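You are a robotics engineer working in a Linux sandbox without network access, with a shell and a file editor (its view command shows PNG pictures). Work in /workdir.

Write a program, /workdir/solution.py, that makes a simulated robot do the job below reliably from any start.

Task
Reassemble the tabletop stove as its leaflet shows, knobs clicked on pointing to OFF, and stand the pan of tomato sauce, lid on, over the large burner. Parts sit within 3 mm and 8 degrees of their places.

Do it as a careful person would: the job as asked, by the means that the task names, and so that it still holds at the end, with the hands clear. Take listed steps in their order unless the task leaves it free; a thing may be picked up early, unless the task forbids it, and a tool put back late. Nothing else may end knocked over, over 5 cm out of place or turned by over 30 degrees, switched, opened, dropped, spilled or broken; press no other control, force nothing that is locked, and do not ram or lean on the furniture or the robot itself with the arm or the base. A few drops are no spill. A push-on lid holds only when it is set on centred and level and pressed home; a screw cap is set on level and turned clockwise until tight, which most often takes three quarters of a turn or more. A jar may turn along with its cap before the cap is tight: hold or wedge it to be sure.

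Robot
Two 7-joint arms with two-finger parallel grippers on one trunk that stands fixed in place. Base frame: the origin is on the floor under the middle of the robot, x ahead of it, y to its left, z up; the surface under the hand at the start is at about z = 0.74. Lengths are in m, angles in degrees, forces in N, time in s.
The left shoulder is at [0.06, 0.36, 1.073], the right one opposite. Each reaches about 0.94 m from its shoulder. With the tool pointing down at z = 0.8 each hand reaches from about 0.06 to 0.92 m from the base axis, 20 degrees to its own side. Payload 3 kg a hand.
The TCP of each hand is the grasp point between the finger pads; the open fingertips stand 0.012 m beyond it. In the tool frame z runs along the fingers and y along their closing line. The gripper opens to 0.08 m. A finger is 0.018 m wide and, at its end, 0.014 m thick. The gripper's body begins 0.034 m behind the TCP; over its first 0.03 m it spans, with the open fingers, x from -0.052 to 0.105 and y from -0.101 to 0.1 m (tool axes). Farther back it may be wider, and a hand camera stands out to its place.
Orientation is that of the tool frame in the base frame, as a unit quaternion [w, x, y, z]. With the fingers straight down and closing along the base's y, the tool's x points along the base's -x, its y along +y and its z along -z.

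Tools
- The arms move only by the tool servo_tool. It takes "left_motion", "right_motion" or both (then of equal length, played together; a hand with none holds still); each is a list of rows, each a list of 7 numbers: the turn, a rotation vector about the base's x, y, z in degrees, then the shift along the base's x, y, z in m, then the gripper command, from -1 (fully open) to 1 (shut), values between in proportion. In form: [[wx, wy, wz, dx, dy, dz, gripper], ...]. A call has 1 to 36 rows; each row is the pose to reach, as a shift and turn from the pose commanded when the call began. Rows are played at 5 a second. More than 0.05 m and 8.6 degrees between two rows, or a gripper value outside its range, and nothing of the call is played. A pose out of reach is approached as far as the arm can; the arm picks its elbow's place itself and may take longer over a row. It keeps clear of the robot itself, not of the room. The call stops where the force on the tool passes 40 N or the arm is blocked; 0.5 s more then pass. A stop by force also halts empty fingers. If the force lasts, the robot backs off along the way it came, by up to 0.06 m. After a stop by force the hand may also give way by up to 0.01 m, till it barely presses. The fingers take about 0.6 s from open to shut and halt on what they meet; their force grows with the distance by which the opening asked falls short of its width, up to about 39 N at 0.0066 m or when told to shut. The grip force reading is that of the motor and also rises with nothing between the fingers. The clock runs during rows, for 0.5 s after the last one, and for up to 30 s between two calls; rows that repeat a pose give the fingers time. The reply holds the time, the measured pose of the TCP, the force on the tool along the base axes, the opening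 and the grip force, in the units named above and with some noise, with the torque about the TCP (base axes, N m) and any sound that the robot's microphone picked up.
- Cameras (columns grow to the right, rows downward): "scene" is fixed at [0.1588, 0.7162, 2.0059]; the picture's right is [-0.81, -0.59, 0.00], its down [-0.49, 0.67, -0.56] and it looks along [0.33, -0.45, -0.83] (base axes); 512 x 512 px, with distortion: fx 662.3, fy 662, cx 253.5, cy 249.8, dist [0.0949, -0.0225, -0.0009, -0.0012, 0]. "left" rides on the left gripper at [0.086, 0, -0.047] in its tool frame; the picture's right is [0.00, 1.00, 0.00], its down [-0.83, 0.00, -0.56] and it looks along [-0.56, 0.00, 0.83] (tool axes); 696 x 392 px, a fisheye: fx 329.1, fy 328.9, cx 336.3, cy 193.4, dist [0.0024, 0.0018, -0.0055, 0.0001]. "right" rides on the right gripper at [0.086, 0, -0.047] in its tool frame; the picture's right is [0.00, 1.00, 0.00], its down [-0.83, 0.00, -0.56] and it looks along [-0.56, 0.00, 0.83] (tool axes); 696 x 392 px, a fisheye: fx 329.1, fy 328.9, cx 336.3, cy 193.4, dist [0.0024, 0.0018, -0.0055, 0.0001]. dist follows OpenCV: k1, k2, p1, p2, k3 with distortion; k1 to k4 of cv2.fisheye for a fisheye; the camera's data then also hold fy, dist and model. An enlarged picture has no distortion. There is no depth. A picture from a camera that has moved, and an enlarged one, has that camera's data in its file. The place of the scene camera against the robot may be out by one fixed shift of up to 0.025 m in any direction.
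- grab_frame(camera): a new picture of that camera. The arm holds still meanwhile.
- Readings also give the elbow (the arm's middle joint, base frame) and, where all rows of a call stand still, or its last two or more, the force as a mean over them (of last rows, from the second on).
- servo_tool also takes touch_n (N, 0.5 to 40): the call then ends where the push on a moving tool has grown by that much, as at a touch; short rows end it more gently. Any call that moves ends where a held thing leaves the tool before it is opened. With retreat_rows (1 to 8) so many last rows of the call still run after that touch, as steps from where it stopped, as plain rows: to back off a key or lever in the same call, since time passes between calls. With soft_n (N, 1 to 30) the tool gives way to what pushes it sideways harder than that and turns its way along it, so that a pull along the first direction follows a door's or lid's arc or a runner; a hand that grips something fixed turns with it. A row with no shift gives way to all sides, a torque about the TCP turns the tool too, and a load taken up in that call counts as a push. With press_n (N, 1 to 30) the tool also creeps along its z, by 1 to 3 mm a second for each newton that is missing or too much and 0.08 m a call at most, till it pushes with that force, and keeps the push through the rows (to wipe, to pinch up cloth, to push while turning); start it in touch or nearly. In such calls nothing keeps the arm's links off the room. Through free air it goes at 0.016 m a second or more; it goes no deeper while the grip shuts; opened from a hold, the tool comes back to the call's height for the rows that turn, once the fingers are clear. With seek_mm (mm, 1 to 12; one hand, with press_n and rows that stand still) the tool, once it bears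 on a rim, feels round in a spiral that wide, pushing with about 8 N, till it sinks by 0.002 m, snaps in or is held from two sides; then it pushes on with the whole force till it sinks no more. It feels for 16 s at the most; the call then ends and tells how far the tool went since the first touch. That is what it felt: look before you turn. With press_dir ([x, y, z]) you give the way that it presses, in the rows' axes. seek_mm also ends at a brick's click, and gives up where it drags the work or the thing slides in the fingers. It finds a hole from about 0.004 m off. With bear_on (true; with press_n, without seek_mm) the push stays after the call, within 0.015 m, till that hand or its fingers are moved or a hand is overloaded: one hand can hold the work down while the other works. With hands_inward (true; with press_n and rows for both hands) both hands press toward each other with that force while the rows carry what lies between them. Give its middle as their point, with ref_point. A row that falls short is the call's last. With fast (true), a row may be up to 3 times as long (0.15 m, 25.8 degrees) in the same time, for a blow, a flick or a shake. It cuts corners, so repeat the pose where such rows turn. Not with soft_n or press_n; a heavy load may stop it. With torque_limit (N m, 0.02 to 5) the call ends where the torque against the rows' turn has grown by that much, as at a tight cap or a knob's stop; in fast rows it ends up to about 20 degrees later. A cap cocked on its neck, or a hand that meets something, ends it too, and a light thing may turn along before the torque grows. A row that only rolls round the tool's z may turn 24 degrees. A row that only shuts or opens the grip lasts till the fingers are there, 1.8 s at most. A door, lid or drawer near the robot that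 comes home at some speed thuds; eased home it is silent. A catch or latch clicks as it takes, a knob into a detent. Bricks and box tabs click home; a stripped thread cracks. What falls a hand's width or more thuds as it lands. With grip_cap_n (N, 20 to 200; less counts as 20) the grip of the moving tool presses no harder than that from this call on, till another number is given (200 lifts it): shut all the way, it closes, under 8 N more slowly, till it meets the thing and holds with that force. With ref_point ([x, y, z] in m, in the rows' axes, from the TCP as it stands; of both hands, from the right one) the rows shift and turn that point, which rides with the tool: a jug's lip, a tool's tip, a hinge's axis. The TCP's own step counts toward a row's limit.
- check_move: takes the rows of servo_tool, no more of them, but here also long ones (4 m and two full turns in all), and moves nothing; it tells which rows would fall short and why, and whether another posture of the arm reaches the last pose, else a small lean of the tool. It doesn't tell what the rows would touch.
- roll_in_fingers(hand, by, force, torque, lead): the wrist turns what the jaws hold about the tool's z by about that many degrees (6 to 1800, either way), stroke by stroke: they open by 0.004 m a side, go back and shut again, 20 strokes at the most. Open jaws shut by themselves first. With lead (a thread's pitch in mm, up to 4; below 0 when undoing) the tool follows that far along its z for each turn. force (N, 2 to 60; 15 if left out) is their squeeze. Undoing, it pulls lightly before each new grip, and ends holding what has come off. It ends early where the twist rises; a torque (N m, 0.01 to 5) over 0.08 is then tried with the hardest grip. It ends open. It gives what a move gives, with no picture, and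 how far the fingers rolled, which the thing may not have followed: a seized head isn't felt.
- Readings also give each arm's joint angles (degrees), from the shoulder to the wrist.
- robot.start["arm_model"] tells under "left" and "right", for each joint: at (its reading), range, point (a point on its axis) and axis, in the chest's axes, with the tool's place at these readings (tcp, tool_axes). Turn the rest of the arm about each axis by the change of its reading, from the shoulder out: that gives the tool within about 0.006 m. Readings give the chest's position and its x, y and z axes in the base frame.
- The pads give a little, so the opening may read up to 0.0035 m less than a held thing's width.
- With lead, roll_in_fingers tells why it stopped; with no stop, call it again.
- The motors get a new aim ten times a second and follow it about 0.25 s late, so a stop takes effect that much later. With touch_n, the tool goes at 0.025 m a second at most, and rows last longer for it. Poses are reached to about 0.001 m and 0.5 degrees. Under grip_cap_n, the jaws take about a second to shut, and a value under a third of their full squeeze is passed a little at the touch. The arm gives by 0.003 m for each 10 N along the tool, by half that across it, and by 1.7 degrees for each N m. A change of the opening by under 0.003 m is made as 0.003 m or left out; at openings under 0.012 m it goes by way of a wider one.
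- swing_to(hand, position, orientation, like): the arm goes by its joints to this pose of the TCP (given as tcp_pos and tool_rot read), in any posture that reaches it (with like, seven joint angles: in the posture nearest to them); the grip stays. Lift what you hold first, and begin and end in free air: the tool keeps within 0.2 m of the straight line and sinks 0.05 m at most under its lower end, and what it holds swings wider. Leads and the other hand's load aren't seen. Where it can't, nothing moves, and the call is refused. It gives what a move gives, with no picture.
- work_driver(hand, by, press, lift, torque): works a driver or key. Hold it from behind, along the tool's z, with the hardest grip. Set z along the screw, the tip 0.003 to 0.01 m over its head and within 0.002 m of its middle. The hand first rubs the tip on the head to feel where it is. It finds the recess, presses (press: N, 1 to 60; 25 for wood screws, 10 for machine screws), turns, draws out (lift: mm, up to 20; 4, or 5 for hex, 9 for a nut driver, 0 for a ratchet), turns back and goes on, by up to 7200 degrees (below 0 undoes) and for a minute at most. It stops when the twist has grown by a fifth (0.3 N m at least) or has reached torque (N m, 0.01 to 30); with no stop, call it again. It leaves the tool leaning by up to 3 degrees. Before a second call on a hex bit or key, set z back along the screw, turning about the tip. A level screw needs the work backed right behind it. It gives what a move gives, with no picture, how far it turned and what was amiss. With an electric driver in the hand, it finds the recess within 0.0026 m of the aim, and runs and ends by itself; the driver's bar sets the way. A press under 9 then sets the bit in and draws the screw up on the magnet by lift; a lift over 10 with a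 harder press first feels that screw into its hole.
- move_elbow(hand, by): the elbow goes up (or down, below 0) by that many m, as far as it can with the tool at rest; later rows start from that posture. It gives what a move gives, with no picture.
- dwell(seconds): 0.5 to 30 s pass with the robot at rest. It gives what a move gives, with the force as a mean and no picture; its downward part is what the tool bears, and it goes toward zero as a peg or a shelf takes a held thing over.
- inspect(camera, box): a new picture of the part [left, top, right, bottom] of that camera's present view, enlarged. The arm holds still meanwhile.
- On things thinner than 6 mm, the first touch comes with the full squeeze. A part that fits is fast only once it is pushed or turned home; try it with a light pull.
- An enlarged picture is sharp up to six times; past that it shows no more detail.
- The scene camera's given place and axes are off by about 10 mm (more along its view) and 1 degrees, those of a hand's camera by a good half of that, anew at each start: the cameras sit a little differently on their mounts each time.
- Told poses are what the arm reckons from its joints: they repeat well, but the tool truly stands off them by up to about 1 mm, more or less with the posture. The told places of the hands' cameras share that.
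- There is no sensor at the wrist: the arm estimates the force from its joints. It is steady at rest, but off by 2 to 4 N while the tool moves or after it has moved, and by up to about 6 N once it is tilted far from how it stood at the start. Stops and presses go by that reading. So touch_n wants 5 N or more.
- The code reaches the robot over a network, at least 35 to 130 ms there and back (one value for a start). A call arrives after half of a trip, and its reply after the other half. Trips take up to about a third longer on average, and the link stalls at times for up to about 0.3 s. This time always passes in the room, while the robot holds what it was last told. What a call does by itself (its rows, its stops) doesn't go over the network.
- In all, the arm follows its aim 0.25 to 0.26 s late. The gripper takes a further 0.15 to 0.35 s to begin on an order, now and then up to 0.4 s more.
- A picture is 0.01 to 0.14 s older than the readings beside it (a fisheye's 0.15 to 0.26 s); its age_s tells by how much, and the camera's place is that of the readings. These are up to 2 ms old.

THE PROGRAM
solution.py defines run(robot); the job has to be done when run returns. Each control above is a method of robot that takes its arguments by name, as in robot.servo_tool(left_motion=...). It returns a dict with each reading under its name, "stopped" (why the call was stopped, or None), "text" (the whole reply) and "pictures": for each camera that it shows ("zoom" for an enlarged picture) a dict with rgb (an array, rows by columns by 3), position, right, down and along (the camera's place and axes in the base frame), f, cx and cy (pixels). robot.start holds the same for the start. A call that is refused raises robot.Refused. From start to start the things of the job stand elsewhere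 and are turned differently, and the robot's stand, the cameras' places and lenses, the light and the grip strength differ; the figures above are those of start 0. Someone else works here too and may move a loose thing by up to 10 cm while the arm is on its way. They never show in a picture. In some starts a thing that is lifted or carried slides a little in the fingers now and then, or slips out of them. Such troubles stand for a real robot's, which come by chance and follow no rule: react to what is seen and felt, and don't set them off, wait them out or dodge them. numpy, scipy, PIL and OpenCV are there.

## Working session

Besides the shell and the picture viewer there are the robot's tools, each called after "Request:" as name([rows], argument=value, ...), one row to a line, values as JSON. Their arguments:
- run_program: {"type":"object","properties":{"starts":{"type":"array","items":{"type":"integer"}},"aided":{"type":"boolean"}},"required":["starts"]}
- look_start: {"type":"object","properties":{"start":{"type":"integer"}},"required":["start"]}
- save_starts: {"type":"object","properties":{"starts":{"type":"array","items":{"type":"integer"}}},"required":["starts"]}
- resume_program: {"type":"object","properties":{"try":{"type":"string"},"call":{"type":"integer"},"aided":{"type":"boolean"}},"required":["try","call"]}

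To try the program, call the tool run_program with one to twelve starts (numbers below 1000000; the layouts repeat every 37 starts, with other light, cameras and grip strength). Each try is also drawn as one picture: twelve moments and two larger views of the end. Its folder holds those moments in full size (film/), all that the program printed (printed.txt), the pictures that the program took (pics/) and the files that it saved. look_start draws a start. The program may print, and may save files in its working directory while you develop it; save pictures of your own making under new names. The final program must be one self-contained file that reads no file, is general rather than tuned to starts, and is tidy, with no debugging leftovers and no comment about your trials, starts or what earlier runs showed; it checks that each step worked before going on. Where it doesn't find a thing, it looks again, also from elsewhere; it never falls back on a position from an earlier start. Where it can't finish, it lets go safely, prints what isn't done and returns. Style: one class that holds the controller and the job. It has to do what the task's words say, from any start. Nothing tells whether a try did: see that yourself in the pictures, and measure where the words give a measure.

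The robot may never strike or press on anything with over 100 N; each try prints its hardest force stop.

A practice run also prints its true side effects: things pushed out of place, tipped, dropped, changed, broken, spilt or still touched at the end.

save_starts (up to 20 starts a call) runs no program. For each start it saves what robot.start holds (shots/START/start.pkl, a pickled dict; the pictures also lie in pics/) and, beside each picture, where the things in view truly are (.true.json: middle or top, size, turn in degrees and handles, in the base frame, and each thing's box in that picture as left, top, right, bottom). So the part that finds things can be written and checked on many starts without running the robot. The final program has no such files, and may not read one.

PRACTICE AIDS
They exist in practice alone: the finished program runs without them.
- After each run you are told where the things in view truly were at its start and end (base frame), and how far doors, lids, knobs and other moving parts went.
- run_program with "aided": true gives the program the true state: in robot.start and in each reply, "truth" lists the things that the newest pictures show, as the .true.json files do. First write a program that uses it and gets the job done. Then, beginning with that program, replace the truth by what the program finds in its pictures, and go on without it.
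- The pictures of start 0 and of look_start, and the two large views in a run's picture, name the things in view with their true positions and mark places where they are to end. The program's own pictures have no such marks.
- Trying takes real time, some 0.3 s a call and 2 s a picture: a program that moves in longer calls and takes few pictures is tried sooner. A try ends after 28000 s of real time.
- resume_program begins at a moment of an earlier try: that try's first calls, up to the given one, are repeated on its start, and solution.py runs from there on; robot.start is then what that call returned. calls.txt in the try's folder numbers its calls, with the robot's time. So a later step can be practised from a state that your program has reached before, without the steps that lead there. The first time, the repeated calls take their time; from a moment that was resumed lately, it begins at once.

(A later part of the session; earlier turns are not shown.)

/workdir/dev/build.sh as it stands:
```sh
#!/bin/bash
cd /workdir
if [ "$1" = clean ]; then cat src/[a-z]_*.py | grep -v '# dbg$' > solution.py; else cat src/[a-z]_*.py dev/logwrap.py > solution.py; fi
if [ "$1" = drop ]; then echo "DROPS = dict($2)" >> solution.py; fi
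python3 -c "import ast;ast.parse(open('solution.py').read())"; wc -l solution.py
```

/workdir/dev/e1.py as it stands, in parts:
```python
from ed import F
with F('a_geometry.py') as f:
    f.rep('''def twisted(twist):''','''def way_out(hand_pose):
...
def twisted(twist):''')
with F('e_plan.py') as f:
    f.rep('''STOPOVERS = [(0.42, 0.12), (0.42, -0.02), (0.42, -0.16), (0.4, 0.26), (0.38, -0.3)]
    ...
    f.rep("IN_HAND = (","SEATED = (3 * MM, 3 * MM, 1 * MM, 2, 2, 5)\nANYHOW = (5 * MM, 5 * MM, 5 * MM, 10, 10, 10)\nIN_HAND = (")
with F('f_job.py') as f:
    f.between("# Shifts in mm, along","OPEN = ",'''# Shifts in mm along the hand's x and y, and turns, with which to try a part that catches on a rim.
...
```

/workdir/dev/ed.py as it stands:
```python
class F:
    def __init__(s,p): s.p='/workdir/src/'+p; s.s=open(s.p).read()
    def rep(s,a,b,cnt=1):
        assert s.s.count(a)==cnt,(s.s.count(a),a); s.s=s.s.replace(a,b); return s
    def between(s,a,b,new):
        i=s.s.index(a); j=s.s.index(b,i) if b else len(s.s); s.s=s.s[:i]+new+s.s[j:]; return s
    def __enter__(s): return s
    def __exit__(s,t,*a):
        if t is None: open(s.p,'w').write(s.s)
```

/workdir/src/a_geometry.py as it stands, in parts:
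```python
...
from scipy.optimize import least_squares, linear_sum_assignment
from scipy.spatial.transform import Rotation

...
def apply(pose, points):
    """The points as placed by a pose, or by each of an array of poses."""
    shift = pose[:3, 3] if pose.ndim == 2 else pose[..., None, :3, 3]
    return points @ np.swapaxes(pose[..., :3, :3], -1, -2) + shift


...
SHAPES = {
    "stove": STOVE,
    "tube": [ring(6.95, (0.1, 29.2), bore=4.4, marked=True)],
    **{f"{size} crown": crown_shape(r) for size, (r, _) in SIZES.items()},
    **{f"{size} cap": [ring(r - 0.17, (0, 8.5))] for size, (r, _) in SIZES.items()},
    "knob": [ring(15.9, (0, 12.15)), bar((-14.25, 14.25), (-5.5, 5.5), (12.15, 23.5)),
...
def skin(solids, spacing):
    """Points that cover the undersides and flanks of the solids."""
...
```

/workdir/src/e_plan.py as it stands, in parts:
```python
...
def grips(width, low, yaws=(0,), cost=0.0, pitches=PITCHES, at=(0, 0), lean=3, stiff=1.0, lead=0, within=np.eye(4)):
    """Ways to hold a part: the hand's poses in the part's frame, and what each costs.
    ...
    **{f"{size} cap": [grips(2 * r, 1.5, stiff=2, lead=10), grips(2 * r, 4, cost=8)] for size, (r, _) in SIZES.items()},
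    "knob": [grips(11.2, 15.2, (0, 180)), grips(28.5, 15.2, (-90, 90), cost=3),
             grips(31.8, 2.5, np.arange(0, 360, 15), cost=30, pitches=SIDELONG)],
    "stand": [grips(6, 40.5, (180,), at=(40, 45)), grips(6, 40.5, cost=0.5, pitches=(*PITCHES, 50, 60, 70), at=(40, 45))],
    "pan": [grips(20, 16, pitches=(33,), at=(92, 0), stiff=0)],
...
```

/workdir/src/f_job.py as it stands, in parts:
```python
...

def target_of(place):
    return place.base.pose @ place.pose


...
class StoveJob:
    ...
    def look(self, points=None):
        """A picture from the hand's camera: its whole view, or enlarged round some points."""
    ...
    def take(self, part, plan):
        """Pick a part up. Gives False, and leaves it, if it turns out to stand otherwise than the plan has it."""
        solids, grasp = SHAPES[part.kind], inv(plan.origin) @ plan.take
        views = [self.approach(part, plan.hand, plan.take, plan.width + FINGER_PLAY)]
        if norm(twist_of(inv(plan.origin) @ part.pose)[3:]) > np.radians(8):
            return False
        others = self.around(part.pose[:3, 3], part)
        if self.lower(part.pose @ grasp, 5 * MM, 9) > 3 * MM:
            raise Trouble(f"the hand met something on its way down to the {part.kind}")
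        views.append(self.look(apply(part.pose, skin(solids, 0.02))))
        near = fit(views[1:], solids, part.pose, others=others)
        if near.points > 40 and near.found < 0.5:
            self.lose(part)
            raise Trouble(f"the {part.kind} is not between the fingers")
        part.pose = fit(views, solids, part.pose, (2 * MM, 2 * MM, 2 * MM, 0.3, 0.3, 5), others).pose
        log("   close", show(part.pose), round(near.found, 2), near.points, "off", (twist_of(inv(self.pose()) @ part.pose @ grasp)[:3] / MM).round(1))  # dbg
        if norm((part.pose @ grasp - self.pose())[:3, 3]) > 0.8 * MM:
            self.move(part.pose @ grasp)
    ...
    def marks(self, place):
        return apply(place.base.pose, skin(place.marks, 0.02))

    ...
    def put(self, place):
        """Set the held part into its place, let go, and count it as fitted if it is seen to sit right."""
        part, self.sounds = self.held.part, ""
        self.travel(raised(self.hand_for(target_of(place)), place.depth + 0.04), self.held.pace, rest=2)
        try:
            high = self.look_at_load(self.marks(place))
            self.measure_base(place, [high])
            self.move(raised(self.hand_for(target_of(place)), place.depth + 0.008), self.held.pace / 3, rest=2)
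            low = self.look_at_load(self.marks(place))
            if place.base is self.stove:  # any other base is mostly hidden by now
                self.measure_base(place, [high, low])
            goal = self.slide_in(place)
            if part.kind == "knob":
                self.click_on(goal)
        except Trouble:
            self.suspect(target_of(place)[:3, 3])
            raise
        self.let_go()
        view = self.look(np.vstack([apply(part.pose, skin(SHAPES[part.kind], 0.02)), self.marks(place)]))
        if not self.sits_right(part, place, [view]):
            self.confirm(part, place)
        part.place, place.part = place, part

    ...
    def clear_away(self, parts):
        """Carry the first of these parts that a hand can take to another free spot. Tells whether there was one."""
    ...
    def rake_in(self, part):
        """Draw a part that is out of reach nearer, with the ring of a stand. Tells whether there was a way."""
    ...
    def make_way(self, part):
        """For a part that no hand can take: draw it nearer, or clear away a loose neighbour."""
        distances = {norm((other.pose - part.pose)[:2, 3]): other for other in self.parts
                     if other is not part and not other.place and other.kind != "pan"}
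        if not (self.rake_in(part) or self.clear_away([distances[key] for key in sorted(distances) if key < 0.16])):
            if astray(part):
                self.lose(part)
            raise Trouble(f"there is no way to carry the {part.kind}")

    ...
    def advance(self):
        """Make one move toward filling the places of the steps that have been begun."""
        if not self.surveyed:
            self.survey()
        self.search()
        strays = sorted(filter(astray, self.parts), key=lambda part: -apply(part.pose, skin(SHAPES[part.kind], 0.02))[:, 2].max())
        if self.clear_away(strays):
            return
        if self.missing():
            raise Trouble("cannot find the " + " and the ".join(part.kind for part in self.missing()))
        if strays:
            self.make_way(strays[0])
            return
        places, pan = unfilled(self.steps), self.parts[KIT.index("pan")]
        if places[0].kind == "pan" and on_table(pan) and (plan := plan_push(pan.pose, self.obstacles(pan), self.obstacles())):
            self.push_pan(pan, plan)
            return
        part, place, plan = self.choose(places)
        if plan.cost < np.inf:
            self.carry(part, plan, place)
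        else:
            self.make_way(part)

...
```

```bash
cd /workdir; grep -n "skin(.*0.02)" src/f_job.py | cut -c1-170; python3 - <<'E'
import sys; sys.path.insert(0,'dev')
from ed import F
with F('f_job.py') as f:
    f.rep('''def target_of(place):''','''def hull(part):
    """Points that cover a part where it stands."""
    return apply(part.pose, skin(SHAPES[part.kind], 0.02))


def target_of(place):''')
    f.rep('''views.append(self.look(apply(part.pose, skin(solids, 0.02))))''','''views.append(self.look(hull(part)))''')
    f.rep('''np.vstack([apply(part.pose, skin(SHAPES[part.kind], 0.02)), self.marks(place)])''','''np.vstack([hull(part), self.marks(place)])''')
    f.rep('''key=lambda part: -apply(part.pose, skin(SHAPES[part.kind], 0.02))[:, 2].max())''','''key=lambda part: -hull(part)[:, 2].max())''')
    f.rep('''        distances = {norm((other.pose - part.pose)[:2, 3]): other for other in self.parts
                     if other is not part and not other.place and other.kind != "pan"}
        if not (self.rake_in(part) or self.clear_away([distances[key] for key in sorted(distances) if key < 0.16])):''','''        gaps = {cdist(hull(other)[:, :2], hull(part)[:, :2]).min(): other for other in self.parts
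                if other is not part and not other.place and other.kind != "pan"}
        if not (self.rake_in(part) or self.clear_away([gaps[gap] for gap in sorted(gaps) if gap < 0.1])):''')
with F('a_geometry.py') as f:
    f.rep('''from scipy.spatial.transform''','''from scipy.spatial.distance import cdist
from scipy.spatial.transform''')
with F('e_plan.py') as f:
    f.rep('''    "knob": [grips(11.2, 15.2, (0, 180)), grips(28.5, 15.2, (-90, 90), cost=3),
''','''    "knob": [grips(11.2, 15.2, (0, 180)), grips(28.5, 15.2, (-90, 90), cost=3),
             grips(11.2, 15.2, (0, 180), cost=12, pitches=(-18, -13)),
''')
E
cd dev; sed -i "s/^CASES=\[/CASES=[(245,'knob',(694,-642,84)),(244,'pan',(833,-501,-114)),(241,'medium crown',(1015,224,-4)),/" t_slide2.py; python t_slide2.py
```

```text
402:        views.append(self.look(apply(part.pose, skin(solids, 0.02))))
427:        view = self.look(np.vstack([apply(self.pose() @ self.held.pose, skin(solids, 0.02)), *also]))
436:        return apply(place.base.pose, skin(place.marks, 0.02))
541:        view = self.look(np.vstack([apply(part.pose, skin(SHAPES[part.kind], 0.02)), self.marks(place)]))
741:        strays = sorted(filter(astray, self.parts), key=lambda part: -apply(part.pose, skin(SHAPES[part.kind], 0.02))[:, 2].max())
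there is no way to carry the knob
(245, 'knob', (694, -642, 84)) []
(244, 'pan', (833, -501, -114)) ['Slid:1', 'push', 'push', 'push', 'push', 'push', 'Ppan:3']
there is no way to carry the medium crown
(241, 'medium crown', (1015, 224, -4)) []
(245, 'knob', (683, -631, 87)) ['Sknob:6', 'Pknob:1']
there is no way to carry the large cap
(245, 'large cap', (813, -54, 1)) []
there is no way to carry the pan
(246, 'pan', (955, -426, -91)) []
(239, 'pan', (915, -466, -93)) ['push', 'push', 'Ppan:2']
(239, 'pan', (927, -444, -100)) ['push', 'push', 'Ppan:2']
(245, 'medium crown', (951, 180, -35)) ['Sstand:0', 'rake', 'Smedium c:5', 'Pmedium c:1']
```

```bash
cd /workdir; dev/build.sh; rm -rf bak/v9_src; cp -r src bak/v9_src; du -sh runs; df -h /workdir | tail -1
```

```text
1879 solution.py
9.4G	runs
/dev/vda        252G   12G   70G  15% /
```

Request:
run_program(starts=[251,252,253,254,255,256,257,258,259,260,261,262])

```text
start 251: the program ran to its end; ended at 855 s after 450 calls; force stops 0; side effects: none; picture: runs/031_start251/film.png
truly, at the start (base frame, m): tabletop stove middle [0.646, -0.116, 0.779], turned -90.0 degrees; mixer tube middle [0.779, 0.121, 0.755], turned -94.0 degrees; large burner crown middle [0.726, 0.343, 0.749], turned -70.0 degrees; large flame cap middle [0.807, -0.145, 0.745], turned -87.0 degrees; pan stand middle [0.599, 0.206, 0.766], turned -79.0 degrees; mixer tube middle [0.781, 0.062, 0.755], turned -88.0 degrees; medium burner crown middle [0.931, 0.305, 0.749], turned -135.0 degrees; medium flame cap middle [0.798, -0.237, 0.745], turned -95.0 degrees; pan stand middle [0.76, 0.215, 0.766], turned -94.0 degrees; mixer tube middle [0.785, -0.032, 0.755], turned -68.0 degrees; small burner crown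 middle [0.737, 0.429, 0.749], turned -7.0 degrees; small flame cap middle [0.79, -0.316, 0.745], turned -90.0 degrees; pan stand middle [0.577, 0.396, 0.766], turned -116.0 degrees; small sauce pan middle [0.861, -0.497, 0.762], turned -101.0 degrees; pan lid middle [0.674, -0.449, 0.759], turned -92.0 degrees; control knob middle [0.504, -0.392, 0.752], turned -113.0 degrees
truly, at the end (base frame, m): tabletop stove middle [0.646, -0.116, 0.779], turned -90.0 degrees; large burner crown middle [0.67, 0.029, 0.815], turned -91.0 degrees; large flame cap middle [0.675, 0.029, 0.826], turned -87.0 degrees; pan stand middle [0.675, -0.261, 0.816], turned -90.0 degrees; medium burner crown middle [0.67, -0.117, 0.815], turned -90.0 degrees; medium flame cap middle [0.675, -0.117, 0.826], turned -84.0 degrees; pan stand middle [0.675, -0.117, 0.816], turned -91.0 degrees; small burner crown middle [0.67, -0.261, 0.815], turned -90.0 degrees; small flame cap middle [0.675, -0.261, 0.826], turned -120.0 degrees; pan stand middle [0.674, 0.028, 0.816], turned -90.0 degrees; small sauce pan middle [0.656, 0.08, 0.864], turned 110.0 degrees; pan lid middle [0.675, 0.03, 0.9], turned -92.0 degrees; control knob middle [0.573, -0.262, 0.805], turned -90.0 degrees; control knob middle [0.572, 0.028, 0.805], turned -90.0 degrees; control knob middle [0.572, -0.117, 0.805], turned -90.0 degrees; jar lid middle [0.57, 0.603, 0.747], turned -90.0 degrees
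The stove is assembled and the lidded pan stands on it.

start 252: the program ran to its end; ended at 784 s after 411 calls; force stops 0; side effects: none; picture: runs/031_start252/film.png
truly, at the start (base frame, m): tabletop stove middle [0.602, -0.093, 0.779], turned -91.0 degrees; mixer tube middle [0.835, 0.045, 0.755], turned -121.0 degrees; large burner crown middle [0.655, 0.358, 0.749], turned -33.0 degrees; large flame cap middle [0.788, -0.116, 0.745], turned -105.0 degrees; pan stand middle [0.525, 0.218, 0.766], turned -100.0 degrees; mixer tube middle [0.752, -0.011, 0.755], turned -109.0 degrees; medium burner crown middle [0.787, 0.341, 0.749], turned -112.0 degrees; medium flame cap middle [0.781, -0.228, 0.745], turned -96.0 degrees; pan stand middle [0.79, 0.208, 0.766], turned -91.0 degrees; mixer tube middle [0.81, -0.035, 0.755], turned -105.0 degrees; small burner crown middle [0.894, 0.323, 0.749], turned -27.0 degrees; small flame cap middle [0.749, -0.319, 0.745], turned -94.0 degrees; pan stand middle [0.509, 0.398, 0.766], turned -84.0 degrees; small sauce pan middle [0.826, -0.507, 0.762], turned -91.0 degrees; pan lid middle [0.672, -0.473, 0.759], turned -91.0 degrees; control knob middle [0.49, -0.355, 0.752], turned -46.0 degrees
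truly, at the end (base frame, m): tabletop stove middle [0.602, -0.093, 0.779], turned -91.0 degrees; large burner crown middle [0.629, 0.051, 0.815], turned -91.0 degrees; large flame cap middle [0.634, 0.051, 0.826], turned -96.0 degrees; pan stand middle [0.627, -0.237, 0.816], turned -91.0 degrees; medium burner crown middle [0.626, -0.095, 0.815], turned -91.0 degrees; medium flame cap middle [0.63, -0.095, 0.826], turned -97.0 degrees; pan stand middle [0.633, 0.051, 0.816], turned -91.0 degrees; small burner crown middle [0.623, -0.239, 0.815], turned -91.0 degrees; small flame cap middle [0.627, -0.239, 0.826], turned -85.0 degrees; pan stand middle [0.63, -0.095, 0.816], turned -91.0 degrees; small sauce pan middle [0.615, 0.102, 0.864], turned 109.0 degrees; pan lid middle [0.633, 0.051, 0.9], turned -92.0 degrees; control knob middle [0.528, -0.092, 0.805], turned -92.0 degrees; control knob middle [0.531, 0.053, 0.805], turned -92.0 degrees; control knob middle [0.525, -0.237, 0.805], turned -91.0 degrees; jar lid middle [0.57, 0.603, 0.747], turned -90.0 degrees
The stove is assembled and the lidded pan stands on it.

start 253: the program ran to its end; ended at 845 s after 443 calls; force stops 0; side effects: none; picture: runs/031_start253/film.png
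truly, at the start (base frame, m): tabletop stove middle [0.636, -0.1, 0.779], turned -94.0 degrees; mixer tube middle [0.837, 0.064, 0.755], turned -88.0 degrees; large burner crown middle [0.665, 0.376, 0.749], turned -105.0 degrees; large flame cap middle [0.817, -0.124, 0.745], turned -87.0 degrees; pan stand middle [0.606, 0.205, 0.766], turned -88.0 degrees; mixer tube middle [0.833, -0.017, 0.755], turned -78.0 degrees; medium burner crown middle [0.88, 0.338, 0.749], turned -115.0 degrees; medium flame cap middle [0.8, -0.213, 0.745], turned -86.0 degrees; pan stand middle [0.756, 0.219, 0.766], turned -85.0 degrees; mixer tube middle [0.78, -0.042, 0.755], turned -80.0 degrees; small burner crown middle [0.802, 0.432, 0.749], turned -30.0 degrees; small flame cap middle [0.822, -0.291, 0.745], turned -79.0 degrees; pan stand middle [0.515, 0.385, 0.766], turned -88.0 degrees; small sauce pan middle [0.898, -0.489, 0.762], turned -112.0 degrees; pan lid middle [0.685, -0.468, 0.759], turned -92.0 degrees; control knob middle [0.45, -0.33, 0.752], turned -96.0 degrees
truly, at the end (base frame, m): tabletop stove middle [0.636, -0.1, 0.779], turned -94.0 degrees; large burner crown middle [0.669, 0.044, 0.815], turned -93.0 degrees; large flame cap middle [0.674, 0.044, 0.826], turned -100.0 degrees; pan stand middle [0.654, -0.246, 0.816], turned -94.0 degrees; medium burner crown middle [0.66, -0.102, 0.815], turned -94.0 degrees; medium flame cap middle [0.665, -0.102, 0.826], turned -90.0 degrees; pan stand middle [0.673, 0.043, 0.816], turned -94.0 degrees; small burner crown middle [0.65, -0.246, 0.815], turned -94.0 degrees; small flame cap middle [0.654, -0.246, 0.826], turned -53.0 degrees; pan stand middle [0.664, -0.102, 0.816], turned -93.0 degrees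; small sauce pan middle [0.658, 0.095, 0.864], turned 107.0 degrees; pan lid middle [0.674, 0.043, 0.9], turned -95.0 degrees; control knob middle [0.553, -0.24, 0.805], turned -94.0 degrees; control knob middle [0.571, 0.05, 0.805], turned -94.0 degrees; control knob middle [0.562, -0.095, 0.805], turned -94.0 degrees; jar lid middle [0.57, 0.603, 0.747], turned -90.0 degrees
The stove is assembled and the lidded pan stands on it.

start 254: the program ran to its end; ended at 851 s after 441 calls; force stops 0; side effects: none; picture: runs/031_start254/film.png
truly, at the start (base frame, m): tabletop stove middle [0.645, -0.125, 0.779], turned -89.0 degrees; mixer tube middle [0.804, 0.065, 0.755], turned -84.0 degrees; large burner crown middle [0.707, 0.382, 0.749], turned -101.0 degrees; large flame cap middle [0.81, -0.135, 0.745], turned -90.0 degrees; pan stand middle [0.553, 0.193, 0.766], turned -88.0 degrees; mixer tube middle [0.827, 0.035, 0.755], turned -89.0 degrees; medium burner crown middle [0.918, 0.272, 0.749], turned -157.0 degrees; medium flame cap middle [0.804, -0.238, 0.745], turned -91.0 degrees; pan stand middle [0.719, 0.2, 0.766], turned -84.0 degrees; mixer tube middle [0.791, -0.018, 0.755], turned -125.0 degrees; small burner crown middle [0.822, 0.396, 0.749], turned -5.0 degrees; small flame cap middle [0.793, -0.314, 0.745], turned -93.0 degrees; pan stand middle [0.537, 0.374, 0.766], turned -71.0 degrees; small sauce pan middle [0.893, -0.523, 0.762], turned -99.0 degrees; pan lid middle [0.683, -0.471, 0.759], turned -83.0 degrees; control knob middle [0.434, -0.263, 0.752], turned -39.0 degrees
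truly, at the end (base frame, m): tabletop stove middle [0.645, -0.125, 0.779], turned -89.0 degrees; large burner crown middle [0.667, 0.021, 0.815], turned -89.0 degrees; large flame cap middle [0.671, 0.021, 0.826], turned -19.0 degrees; pan stand middle [0.676, -0.269, 0.816], turned -89.0 degrees; medium burner crown middle [0.669, -0.124, 0.815], turned -89.0 degrees; medium flame cap middle [0.674, -0.123, 0.826], turned -70.0 degrees; pan stand middle [0.672, 0.021, 0.816], turned -89.0 degrees; small burner crown middle [0.671, -0.269, 0.815], turned -89.0 degrees; small flame cap middle [0.676, -0.269, 0.826], turned -102.0 degrees; pan stand middle [0.673, -0.125, 0.816], turned -90.0 degrees; small sauce pan middle [0.652, 0.071, 0.864], turned 111.0 degrees; pan lid middle [0.671, 0.021, 0.9], turned -82.0 degrees; control knob middle [0.571, -0.126, 0.805], turned -89.0 degrees; control knob middle [0.573, -0.271, 0.805], turned -89.0 degrees; control knob middle [0.569, 0.019, 0.805], turned -89.0 degrees; jar lid middle [0.57, 0.603, 0.747], turned -90.0 degrees
Setback: the lid is not between the fingers.
The stove is assembled and the lidded pan stands on it.

start 255: the program ran to its end; ended at 902 s after 470 calls; force stops 0; side effects: none; picture: runs/031_start255/film.png
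truly, at the start (base frame, m): tabletop stove middle [0.622, -0.102, 0.779], turned -84.0 degrees; mixer tube middle [0.788, 0.105, 0.755], turned -118.0 degrees; large burner crown middle [0.7, 0.38, 0.749], turned -94.0 degrees; large flame cap middle [0.806, -0.124, 0.745], turned -70.0 degrees; pan stand middle [0.576, 0.217, 0.766], turned -86.0 degrees; mixer tube middle [0.816, -0.056, 0.755], turned -120.0 degrees; medium burner crown middle [0.891, 0.259, 0.749], turned -158.0 degrees; medium flame cap middle [0.811, -0.208, 0.745], turned -94.0 degrees; pan stand middle [0.737, 0.218, 0.766], turned -89.0 degrees; mixer tube middle [0.797, 0.035, 0.755], turned -95.0 degrees; small burner crown middle [0.791, 0.325, 0.749], turned -14.0 degrees; small flame cap middle [0.813, -0.295, 0.745], turned -86.0 degrees; pan stand middle [0.582, 0.363, 0.766], turned -89.0 degrees; small sauce pan middle [0.86, -0.498, 0.762], turned -101.0 degrees; pan lid middle [0.677, -0.45, 0.759], turned -90.0 degrees; control knob middle [0.487, -0.373, 0.752], turned -96.0 degrees
truly, at the end (base frame, m): tabletop stove middle [0.622, -0.102, 0.779], turned -84.0 degrees; large burner crown middle [0.63, 0.044, 0.815], turned -88.0 degrees; large flame cap middle [0.635, 0.045, 0.826], turned -67.0 degrees; pan stand middle [0.664, -0.243, 0.816], turned -84.0 degrees; medium burner crown middle [0.646, -0.099, 0.815], turned -84.0 degrees; medium flame cap middle [0.65, -0.099, 0.826], turned -64.0 degrees; pan stand middle [0.635, 0.045, 0.816], turned -85.0 degrees; small burner crown middle [0.66, -0.244, 0.815], turned -84.0 degrees; small flame cap middle [0.664, -0.244, 0.826], turned -90.0 degrees; pan stand middle [0.65, -0.099, 0.816], turned -85.0 degrees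; small sauce pan middle [0.613, 0.094, 0.864], turned 116.0 degrees; pan lid middle [0.637, 0.045, 0.9], turned -94.0 degrees; control knob middle [0.534, 0.035, 0.805], turned -84.0 degrees; control knob middle [0.548, -0.109, 0.805], turned -85.0 degrees; control knob middle [0.562, -0.253, 0.805], turned -85.0 degrees; jar lid middle [0.57, 0.603, 0.747], turned -90.0 degrees
Setback: the large crown slipped out of the fingers.
Setback: the knob is not between the fingers.
The stove is assembled and the lidded pan stands on it.

start 256: the program ran to its end; ended at 880 s after 478 calls; force stops 0; side effects: none; picture: runs/031_start256/film.png
truly, at the start (base frame, m): tabletop stove middle [0.59, -0.116, 0.779], turned -88.0 degrees; mixer tube middle [0.737, 0.047, 0.755], turned -59.0 degrees; large burner crown middle [0.717, 0.327, 0.749], turned -84.0 degrees; large flame cap middle [0.79, -0.136, 0.745], turned -75.0 degrees; pan stand middle [0.598, 0.207, 0.766], turned -86.0 degrees; mixer tube middle [0.822, 0.038, 0.755], turned -121.0 degrees; medium burner crown middle [0.824, 0.33, 0.749], turned -107.0 degrees; medium flame cap middle [0.751, -0.235, 0.745], turned -99.0 degrees; pan stand middle [0.805, 0.193, 0.766], turned -95.0 degrees; mixer tube middle [0.782, -0.051, 0.755], turned -63.0 degrees; small burner crown middle [0.736, 0.433, 0.749], turned -38.0 degrees; small flame cap middle [0.819, -0.253, 0.745], turned -82.0 degrees; pan stand middle [0.579, 0.393, 0.766], turned -72.0 degrees; small sauce pan middle [0.89, -0.506, 0.762], turned -109.0 degrees; pan lid middle [0.689, -0.442, 0.759], turned -88.0 degrees; control knob middle [0.547, -0.38, 0.752], turned -54.0 degrees
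truly, at the end (base frame, m): tabletop stove middle [0.59, -0.116, 0.779], turned -88.0 degrees; large burner crown middle [0.609, 0.03, 0.815], turned -88.0 degrees; large flame cap middle [0.615, 0.03, 0.826], turned -93.0 degrees; pan stand middle [0.624, -0.26, 0.816], turned -88.0 degrees; medium burner crown middle [0.614, -0.116, 0.815], turned -88.0 degrees; medium flame cap middle [0.619, -0.116, 0.826], turned -97.0 degrees; pan stand middle [0.613, 0.03, 0.816], turned -88.0 degrees; small burner crown middle [0.619, -0.26, 0.815], turned -88.0 degrees; small flame cap middle [0.624, -0.259, 0.826], turned -100.0 degrees; pan stand middle [0.618, -0.115, 0.816], turned -88.0 degrees; small sauce pan middle [0.593, 0.08, 0.864], turned 112.0 degrees; pan lid middle [0.612, 0.029, 0.9], turned -87.0 degrees; control knob middle [0.516, -0.118, 0.805], turned -89.0 degrees; control knob middle [0.521, -0.263, 0.805], turned -88.0 degrees; control knob middle [0.511, 0.027, 0.805], turned -88.0 degrees; jar lid middle [0.57, 0.603, 0.747], turned -90.0 degrees
Setback: the medium crown does not go into its place.
The stove is assembled and the lidded pan stands on it.

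start 257: the program ran to its end; ended at 899 s after 461 calls; force stops 0; side effects: none; picture: runs/031_start257/film.png
truly, at the start (base frame, m): tabletop stove middle [0.595, -0.097, 0.779], turned -93.0 degrees; mixer tube middle [0.821, 0.099, 0.755], turned -73.0 degrees; large burner crown middle [0.699, 0.384, 0.749], turned -95.0 degrees; large flame cap middle [0.771, -0.133, 0.745], turned -118.0 degrees; pan stand middle [0.565, 0.214, 0.766], turned -100.0 degrees; mixer tube middle [0.781, 0.074, 0.755], turned -83.0 degrees; medium burner crown middle [0.889, 0.238, 0.749], turned -145.0 degrees; medium flame cap middle [0.793, -0.229, 0.745], turned -118.0 degrees; pan stand middle [0.761, 0.21, 0.766], turned -94.0 degrees; mixer tube middle [0.748, -0.027, 0.755], turned -93.0 degrees; small burner crown middle [0.851, 0.401, 0.749], turned -1.0 degrees; small flame cap middle [0.757, -0.312, 0.745], turned -74.0 degrees; pan stand middle [0.583, 0.391, 0.766], turned -89.0 degrees; small sauce pan middle [0.848, -0.494, 0.762], turned -106.0 degrees; pan lid middle [0.674, -0.465, 0.759], turned -88.0 degrees; control knob middle [0.509, -0.398, 0.752], turned -68.0 degrees
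truly, at the end (base frame, m): tabletop stove middle [0.594, -0.097, 0.779], turned -93.0 degrees; large burner crown middle [0.627, 0.047, 0.815], turned -93.0 degrees; large flame cap middle [0.631, 0.047, 0.826], turned -140.0 degrees; pan stand middle [0.615, -0.243, 0.816], turned -93.0 degrees; medium burner crown middle [0.618, -0.098, 0.815], turned -93.0 degrees; medium flame cap middle [0.623, -0.098, 0.826], turned -91.0 degrees; pan stand middle [0.63, 0.046, 0.816], turned -93.0 degrees; small burner crown middle [0.609, -0.243, 0.815], turned -93.0 degrees; small flame cap middle [0.614, -0.243, 0.826], turned -77.0 degrees; pan stand middle [0.623, -0.099, 0.816], turned -93.0 degrees; small sauce pan middle [0.614, 0.097, 0.864], turned 107.0 degrees; pan lid middle [0.63, 0.044, 0.9], turned -91.0 degrees; control knob middle [0.512, -0.237, 0.805], turned -93.0 degrees; control knob middle [0.521, -0.093, 0.805], turned -93.0 degrees; control knob middle [0.529, 0.052, 0.805], turned -93.0 degrees; jar lid middle [0.57, 0.603, 0.747], turned -90.0 degrees
Setback: the stand slipped out of the fingers.
Setback: the stand slipped out of the fingers.
Setback: the pan slipped out of the fingers.
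The stove is assembled and the lidded pan stands on it.

start 258: the program ran to its end; ended at 819 s after 448 calls; force stops 0; side effects: none; picture: runs/031_start258/film.png
truly, at the start (base frame, m): tabletop stove middle [0.605, -0.105, 0.779], turned -94.0 degrees; mixer tube middle [0.693, 0.151, 0.755], turned -73.0 degrees; large burner crown middle [0.617, 0.326, 0.749], turned -85.0 degrees; large flame cap middle [0.797, -0.083, 0.745], turned -68.0 degrees; pan stand middle [0.546, 0.208, 0.766], turned -93.0 degrees; mixer tube middle [0.815, 0.073, 0.755], turned -110.0 degrees; medium burner crown middle [0.913, 0.333, 0.749], turned -147.0 degrees; medium flame cap middle [0.799, -0.225, 0.745], turned -110.0 degrees; pan stand middle [0.812, 0.212, 0.766], turned -83.0 degrees; mixer tube middle [0.755, 0.063, 0.755], turned -83.0 degrees; small burner crown middle [0.73, 0.387, 0.749], turned -5.0 degrees; small flame cap middle [0.767, -0.3, 0.745], turned -90.0 degrees; pan stand middle [0.487, 0.376, 0.766], turned -76.0 degrees; small sauce pan middle [0.895, -0.491, 0.762], turned -117.0 degrees; pan lid middle [0.682, -0.451, 0.759], turned -91.0 degrees; control knob middle [0.429, -0.34, 0.752], turned -46.0 degrees
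truly, at the end (base frame, m): tabletop stove middle [0.605, -0.105, 0.779], turned -94.0 degrees; large burner crown middle [0.638, 0.039, 0.815], turned -94.0 degrees; large flame cap middle [0.643, 0.038, 0.826], turned -71.0 degrees; pan stand middle [0.623, -0.251, 0.816], turned -94.0 degrees; medium burner crown middle [0.629, -0.107, 0.815], turned -94.0 degrees; medium flame cap middle [0.634, -0.107, 0.826], turned -97.0 degrees; pan stand middle [0.642, 0.039, 0.816], turned -93.0 degrees; small burner crown middle [0.619, -0.251, 0.815], turned -94.0 degrees; small flame cap middle [0.623, -0.252, 0.826], turned -100.0 degrees; pan stand middle [0.633, -0.107, 0.816], turned -94.0 degrees; small sauce pan middle [0.627, 0.089, 0.864], turned 106.0 degrees; pan lid middle [0.643, 0.037, 0.9], turned -95.0 degrees; control knob middle [0.54, 0.045, 0.805], turned -94.0 degrees; control knob middle [0.531, -0.1, 0.805], turned -94.0 degrees; control knob middle [0.522, -0.245, 0.805], turned -94.0 degrees; jar lid middle [0.57, 0.603, 0.747], turned -90.0 degrees
The stove is assembled and the lidded pan stands on it.

start 259: the program ran to its end; ended at 910 s after 479 calls; force stops 0; side effects: none; picture: runs/031_start259/film.png
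truly, at the start (base frame, m): tabletop stove middle [0.613, -0.115, 0.779], turned -94.0 degrees; mixer tube middle [0.781, 0.072, 0.755], turned -96.0 degrees; large burner crown middle [0.707, 0.379, 0.749], turned -98.0 degrees; large flame cap middle [0.804, -0.128, 0.745], turned -94.0 degrees; pan stand middle [0.607, 0.212, 0.766], turned -79.0 degrees; mixer tube middle [0.803, -0.055, 0.755], turned -60.0 degrees; medium burner crown middle [0.914, 0.283, 0.749], turned -129.0 degrees; medium flame cap middle [0.785, -0.228, 0.745], turned -79.0 degrees; pan stand middle [0.762, 0.194, 0.766], turned -84.0 degrees; mixer tube middle [0.788, 0.001, 0.755], turned -116.0 degrees; small burner crown middle [0.85, 0.411, 0.749], turned -57.0 degrees; small flame cap middle [0.821, -0.312, 0.745], turned -98.0 degrees; pan stand middle [0.495, 0.39, 0.766], turned -82.0 degrees; small sauce pan middle [0.841, -0.489, 0.762], turned -96.0 degrees; pan lid middle [0.671, -0.462, 0.759], turned -91.0 degrees; control knob middle [0.49, -0.383, 0.752], turned -80.0 degrees
truly, at the end (base frame, m): tabletop stove middle [0.613, -0.115, 0.779], turned -94.0 degrees; large burner crown middle [0.647, 0.027, 0.815], turned -94.0 degrees; large flame cap middle [0.652, 0.026, 0.826], turned -68.0 degrees; pan stand middle [0.631, -0.262, 0.816], turned -94.0 degrees; medium burner crown middle [0.637, -0.117, 0.815], turned -94.0 degrees; medium flame cap middle [0.642, -0.117, 0.826], turned -83.0 degrees; pan stand middle [0.651, 0.027, 0.816], turned -95.0 degrees; small burner crown middle [0.626, -0.262, 0.815], turned -94.0 degrees; small flame cap middle [0.63, -0.264, 0.826], turned -92.0 degrees; pan stand middle [0.641, -0.117, 0.816], turned -94.0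 degrees; small sauce pan middle [0.637, 0.079, 0.864], turned 106.0 degrees; pan lid middle [0.653, 0.027, 0.9], turned -94.0 degrees; control knob middle [0.549, 0.034, 0.805], turned -94.0 degrees; control knob middle [0.539, -0.11, 0.805], turned -94.0 degrees; control knob middle [0.529, -0.255, 0.805], turned -94.0 degrees; jar lid middle [0.57, 0.603, 0.747], turned -90.0 degrees
Setback: the large crown is not between the fingers.
Setback: the small crown slipped out of the fingers.
Setback: the medium crown slipped out of the fingers.
The stove is assembled and the lidded pan stands on it.

start 260: the program ran to its end; ended at 943 s after 494 calls; force stops 0; side effects: none; picture: runs/031_start260/film.png
truly, at the start (base frame, m): tabletop stove middle [0.587, -0.126, 0.779], turned -89.0 degrees; mixer tube middle [0.737, 0.037, 0.755], turned -78.0 degrees; large burner crown middle [0.714, 0.334, 0.749], turned -74.0 degrees; large flame cap middle [0.788, -0.137, 0.745], turned -103.0 degrees; pan stand middle [0.611, 0.186, 0.766], turned -84.0 degrees; mixer tube middle [0.782, 0.077, 0.755], turned -111.0 degrees; medium burner crown middle [0.905, 0.331, 0.749], turned -125.0 degrees; medium flame cap middle [0.77, -0.238, 0.745], turned -71.0 degrees; pan stand middle [0.833, 0.191, 0.766], turned -69.0 degrees; mixer tube middle [0.825, -0.066, 0.755], turned -92.0 degrees; small burner crown middle [0.739, 0.434, 0.749], turned -54.0 degrees; small flame cap middle [0.794, -0.308, 0.745], turned -90.0 degrees; pan stand middle [0.568, 0.349, 0.766], turned -88.0 degrees; small sauce pan middle [0.881, -0.492, 0.762], turned -107.0 degrees; pan lid middle [0.685, -0.444, 0.759], turned -92.0 degrees; control knob middle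 [0.552, -0.39, 0.752], turned -47.0 degrees
truly, at the end (base frame, m): tabletop stove middle [0.587, -0.126, 0.779], turned -90.0 degrees; large burner crown middle [0.609, 0.019, 0.815], turned -89.0 degrees; large flame cap middle [0.614, 0.018, 0.826], turned -112.0 degrees; pan stand middle [0.613, 0.019, 0.816], turned -90.0 degrees; medium burner crown middle [0.611, -0.126, 0.815], turned -90.0 degrees; medium flame cap middle [0.616, -0.126, 0.826], turned -81.0 degrees; pan stand middle [0.617, -0.271, 0.816], turned -89.0 degrees; small burner crown middle [0.612, -0.272, 0.815], turned -90.0 degrees; small flame cap middle [0.617, -0.272, 0.826], turned -93.0 degrees; pan stand middle [0.615, -0.127, 0.816], turned -90.0 degrees; small sauce pan middle [0.594, 0.069, 0.864], turned 111.0 degrees; pan lid middle [0.614, 0.018, 0.9], turned -91.0 degrees; control knob middle [0.512, 0.018, 0.805], turned -90.0 degrees; control knob middle [0.513, -0.127, 0.805], turned -90.0 degrees; control knob middle [0.514, -0.272, 0.804], turned -89.0 degrees; jar lid middle [0.57, 0.603, 0.747], turned -90.0 degrees
Setback: the medium crown slipped out of the fingers.
Setback: the small cap slipped out of the fingers.
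Setback: the stand slipped out of the fingers.
The stove is assembled and the lidded pan stands on it.

start 261: the program ran to its end; ended at 769 s after 407 calls; force stops 0; side effects: none; picture: runs/031_start261/film.png
truly, at the start (base frame, m): tabletop stove middle [0.59, -0.111, 0.779], turned -94.0 degrees; mixer tube middle [0.835, 0.016, 0.755], turned -121.0 degrees; large burner crown middle [0.662, 0.382, 0.749], turned -80.0 degrees; large flame cap middle [0.788, -0.114, 0.745], turned -81.0 degrees; pan stand middle [0.604, 0.217, 0.766], turned -97.0 degrees; mixer tube middle [0.753, -0.002, 0.755], turned -55.0 degrees; medium burner crown middle [0.878, 0.308, 0.749], turned -128.0 degrees; medium flame cap middle [0.811, -0.207, 0.745], turned -112.0 degrees; pan stand middle [0.83, 0.184, 0.766], turned -83.0 degrees; mixer tube middle [0.795, 0.06, 0.755], turned -57.0 degrees; small burner crown middle [0.82, 0.434, 0.749], turned -52.0 degrees; small flame cap middle [0.755, -0.294, 0.745], turned -106.0 degrees; pan stand middle [0.542, 0.388, 0.766], turned -94.0 degrees; small sauce pan middle [0.894, -0.491, 0.762], turned -114.0 degrees; pan lid middle [0.681, -0.485, 0.759], turned -83.0 degrees; control knob middle [0.499, -0.381, 0.752], turned -57.0 degrees
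truly, at the end (base frame, m): tabletop stove middle [0.59, -0.111, 0.779], turned -94.0 degrees; large burner crown middle [0.624, 0.032, 0.815], turned -94.0 degrees; large flame cap middle [0.629, 0.032, 0.826], turned -95.0 degrees; pan stand middle [0.608, -0.258, 0.816], turned -94.0 degrees; medium burner crown middle [0.614, -0.113, 0.815], turned -94.0 degrees; medium flame cap middle [0.619, -0.114, 0.826], turned -86.0 degrees; pan stand middle [0.619, -0.113, 0.816], turned -94.0 degrees; small burner crown middle [0.604, -0.257, 0.815], turned -93.0 degrees; small flame cap middle [0.608, -0.257, 0.826], turned -109.0 degrees; pan stand middle [0.628, 0.031, 0.816], turned -94.0 degrees; small sauce pan middle [0.613, 0.084, 0.864], turned 106.0 degrees; pan lid middle [0.628, 0.031, 0.9], turned -87.0 degrees; control knob middle [0.516, -0.106, 0.805], turned -94.0 degrees; control knob middle [0.526, 0.039, 0.805], turned -94.0 degrees; control knob middle [0.506, -0.251, 0.805], turned -95.0 degrees; jar lid middle [0.57, 0.603, 0.747], turned -90.0 degrees
The stove is assembled and the lidded pan stands on it.

start 262: the program ran to its end; ended at 829 s after 437 calls; force stops 0; side effects: none; picture: runs/031_start262/film.png
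truly, at the start (base frame, m): tabletop stove middle [0.624, -0.117, 0.779], turned -86.0 degrees; mixer tube middle [0.815, 0.105, 0.755], turned -108.0 degrees; large burner crown middle [0.726, 0.343, 0.749], turned -70.0 degrees; large flame cap middle [0.818, -0.115, 0.745], turned -82.0 degrees; pan stand middle [0.575, 0.208, 0.766], turned -84.0 degrees; mixer tube middle [0.814, 0.04, 0.755], turned -88.0 degrees; medium burner crown middle [0.896, 0.299, 0.749], turned -108.0 degrees; medium flame cap middle [0.826, -0.199, 0.745], turned -98.0 degrees; pan stand middle [0.744, 0.227, 0.766], turned -90.0 degrees; mixer tube middle [0.806, -0.019, 0.755], turned -63.0 degrees; small burner crown middle [0.868, 0.415, 0.749], turned -40.0 degrees; small flame cap middle [0.782, -0.312, 0.745], turned -86.0 degrees; pan stand middle [0.58, 0.381, 0.766], turned -58.0 degrees; small sauce pan middle [0.825, -0.511, 0.762], turned -91.0 degrees; pan lid middle [0.673, -0.45, 0.759], turned -92.0 degrees; control knob middle [0.445, -0.356, 0.752], turned -43.0 degrees
truly, at the end (base frame, m): tabletop stove middle [0.624, -0.117, 0.779], turned -86.0 degrees; large burner crown middle [0.638, 0.03, 0.815], turned -86.0 degrees; large flame cap middle [0.642, 0.03, 0.826], turned -89.0 degrees; pan stand middle [0.662, -0.259, 0.816], turned -87.0 degrees; medium burner crown middle [0.647, -0.115, 0.815], turned -86.0 degrees; medium flame cap middle [0.652, -0.115, 0.826], turned -74.0 degrees; pan stand middle [0.642, 0.03, 0.816], turned -86.0 degrees; small burner crown middle [0.658, -0.26, 0.815], turned -86.0 degrees; small flame cap middle [0.662, -0.26, 0.826], turned -102.0 degrees; pan stand middle [0.652, -0.115, 0.816], turned -86.0 degrees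; small sauce pan middle [0.621, 0.079, 0.864], turned 113.0 degrees; pan lid middle [0.642, 0.029, 0.9], turned -89.0 degrees; control knob middle [0.54, 0.023, 0.805], turned -87.0 degrees; control knob middle [0.55, -0.122, 0.805], turned -86.0 degrees; control knob middle [0.56, -0.267, 0.805], turned -86.0 degrees; jar lid middle [0.57, 0.603, 0.747], turned -90.0 degrees
The stove is assembled and the lidded pan stands on it.
```

```bash
cd /workdir && ls && wc -l src/* && cat dev/build.sh && diff -r src bak/v9_src && echo same; python dev/sum.py runs/031_start* | tail -80
```

```text
bak
dev
pics
runs
shots
solution.py
src
start0
view
  293 src/a_geometry.py
  198 src/b_vision.py
   82 src/c_room.py
  218 src/d_find.py
  180 src/e_plan.py
  805 src/f_job.py
 1776 total
#!/bin/bash
cd /workdir
if [ "$1" = clean ]; then cat src/[a-z]_*.py | grep -v '# dbg$' > solution.py; else cat src/[a-z]_*.py dev/logwrap.py > solution.py; fi
if [ "$1" = drop ]; then echo "DROPS = dict($2)" >> solution.py; fi
python3 -c "import ast;ast.parse(open('solution.py').read())"; wc -l solution.py
same
== runs/031_start251 450 calls; checks 18 max xy 1.1 min found 0.57 jams 0 seeks 0
      [115]    hold [0.4 0.1 0.6] [0.  5.  3.5] 0.67 269
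== runs/031_start252 411 calls; checks 18 max xy 1.4 min found 0.54 jams 1 seeks 0
== runs/031_start253 443 calls; checks 18 max xy 0.9 min found 0.56 jams 0 seeks 0
   [283]    miss [-1.4 -0.8 -3. ] [-0.  0. -0.] 
      [390]    hold [ 1.7  0.2 -0.8] [-0.2  1.5 -0.1] 0.83 146
== runs/031_start254 441 calls; checks 18 max xy 1.1 min found 0.58 jams 0 seeks 0
   [411] TROUBLE the lid is not between the fingers 
== runs/031_start255 470 calls; checks 18 max xy 1.3 min found 0.56 jams 5 seeks 0
      [106]    hold [-0.  -0.1  0.5] [0.1 4.  0.2] 0.93 51
   [121] TROUBLE the large crown slipped out of the fingers at [0.7  0.38 0.85] 
   [285] TROUBLE the knob is not between the fingers 
== runs/031_start256 478 calls; checks 18 max xy 0.9 min found 0.59 jams 6 seeks 0
      [145]    hold [0.2 0.  0.1] [-0.2  4.   0.1] 0.68 257
      [153]    hold [1.  0.1 0.4] [-1.  15.3  3.1] 0.7 235
   [156] TROUBLE the medium crown does not go into its place 
== runs/031_start257 461 calls; checks 18 max xy 1.5 min found 0.59 jams 1 seeks 0
      [70]    hold [ 0.5 -0.1 -0.1] [-0.   2.6  0. ] 0.8 54
   [295] TROUBLE the stand slipped out of the fingers at [0.53 0.19 0.9 ] 
      [316]    hold [ 0.3 -0.2 -0.4] [ 0.1  2.7 -0.3] 0.89 333
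   [333] TROUBLE the stand slipped out of the fingers at [0.79 0.24 0.9 ] 
   [402] TROUBLE the pan slipped out of the fingers at [ 0.8  -0.52  0.84] 
== runs/031_start258 448 calls; checks 18 max xy 1.0 min found 0.57 jams 1 seeks 0
   [389]    miss [ 0.4 -1.  -2.8] [0.1 0.2 0. ] 
== runs/031_start259 479 calls; checks 18 max xy 1.1 min found 0.57 jams 2 seeks 0
   [109] TROUBLE the large crown is not between the fingers 
      [144]    hold [ 3.  -0.3 -3.9] [ 0.9  0.1 -2.2] 0.83 202
   [158] TROUBLE the small crown slipped out of the fingers at [0.42 0.2  0.78] 
   [214] TROUBLE the medium crown slipped out of the fingers at [ 0.42 -0.1   0.78] 
== runs/031_start260 494 calls; checks 18 max xy 1.0 min found 0.57 jams 5 seeks 0
      [88]    hold [-0.2 -0.   0.2] [ 0.1 -3.2  0. ] 0.88 55
   [163] TROUBLE the medium crown slipped out of the fingers at [0.42 0.16 0.85] 
   [238] TROUBLE the small cap slipped out of the fingers at [ 0.79 -0.31  0.85] 
      [372]    hold [ 0.4  0.  -0.9] [ 0.4  4.6 -0.2] 0.86 369
   [389] TROUBLE the stand slipped out of the fingers at [0.54 0.32 0.9 ] 
== runs/031_start261 407 calls; checks 18 max xy 0.8 min found 0.61 jams 0 seeks 0
== runs/031_start262 437 calls; checks 18 max xy 1.1 min found 0.53 jams 2 seeks 0
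      [195]    hold [ 0.8 -0.1  0.1] [ 0.8  7.4 -1.3] 0.65 215
```

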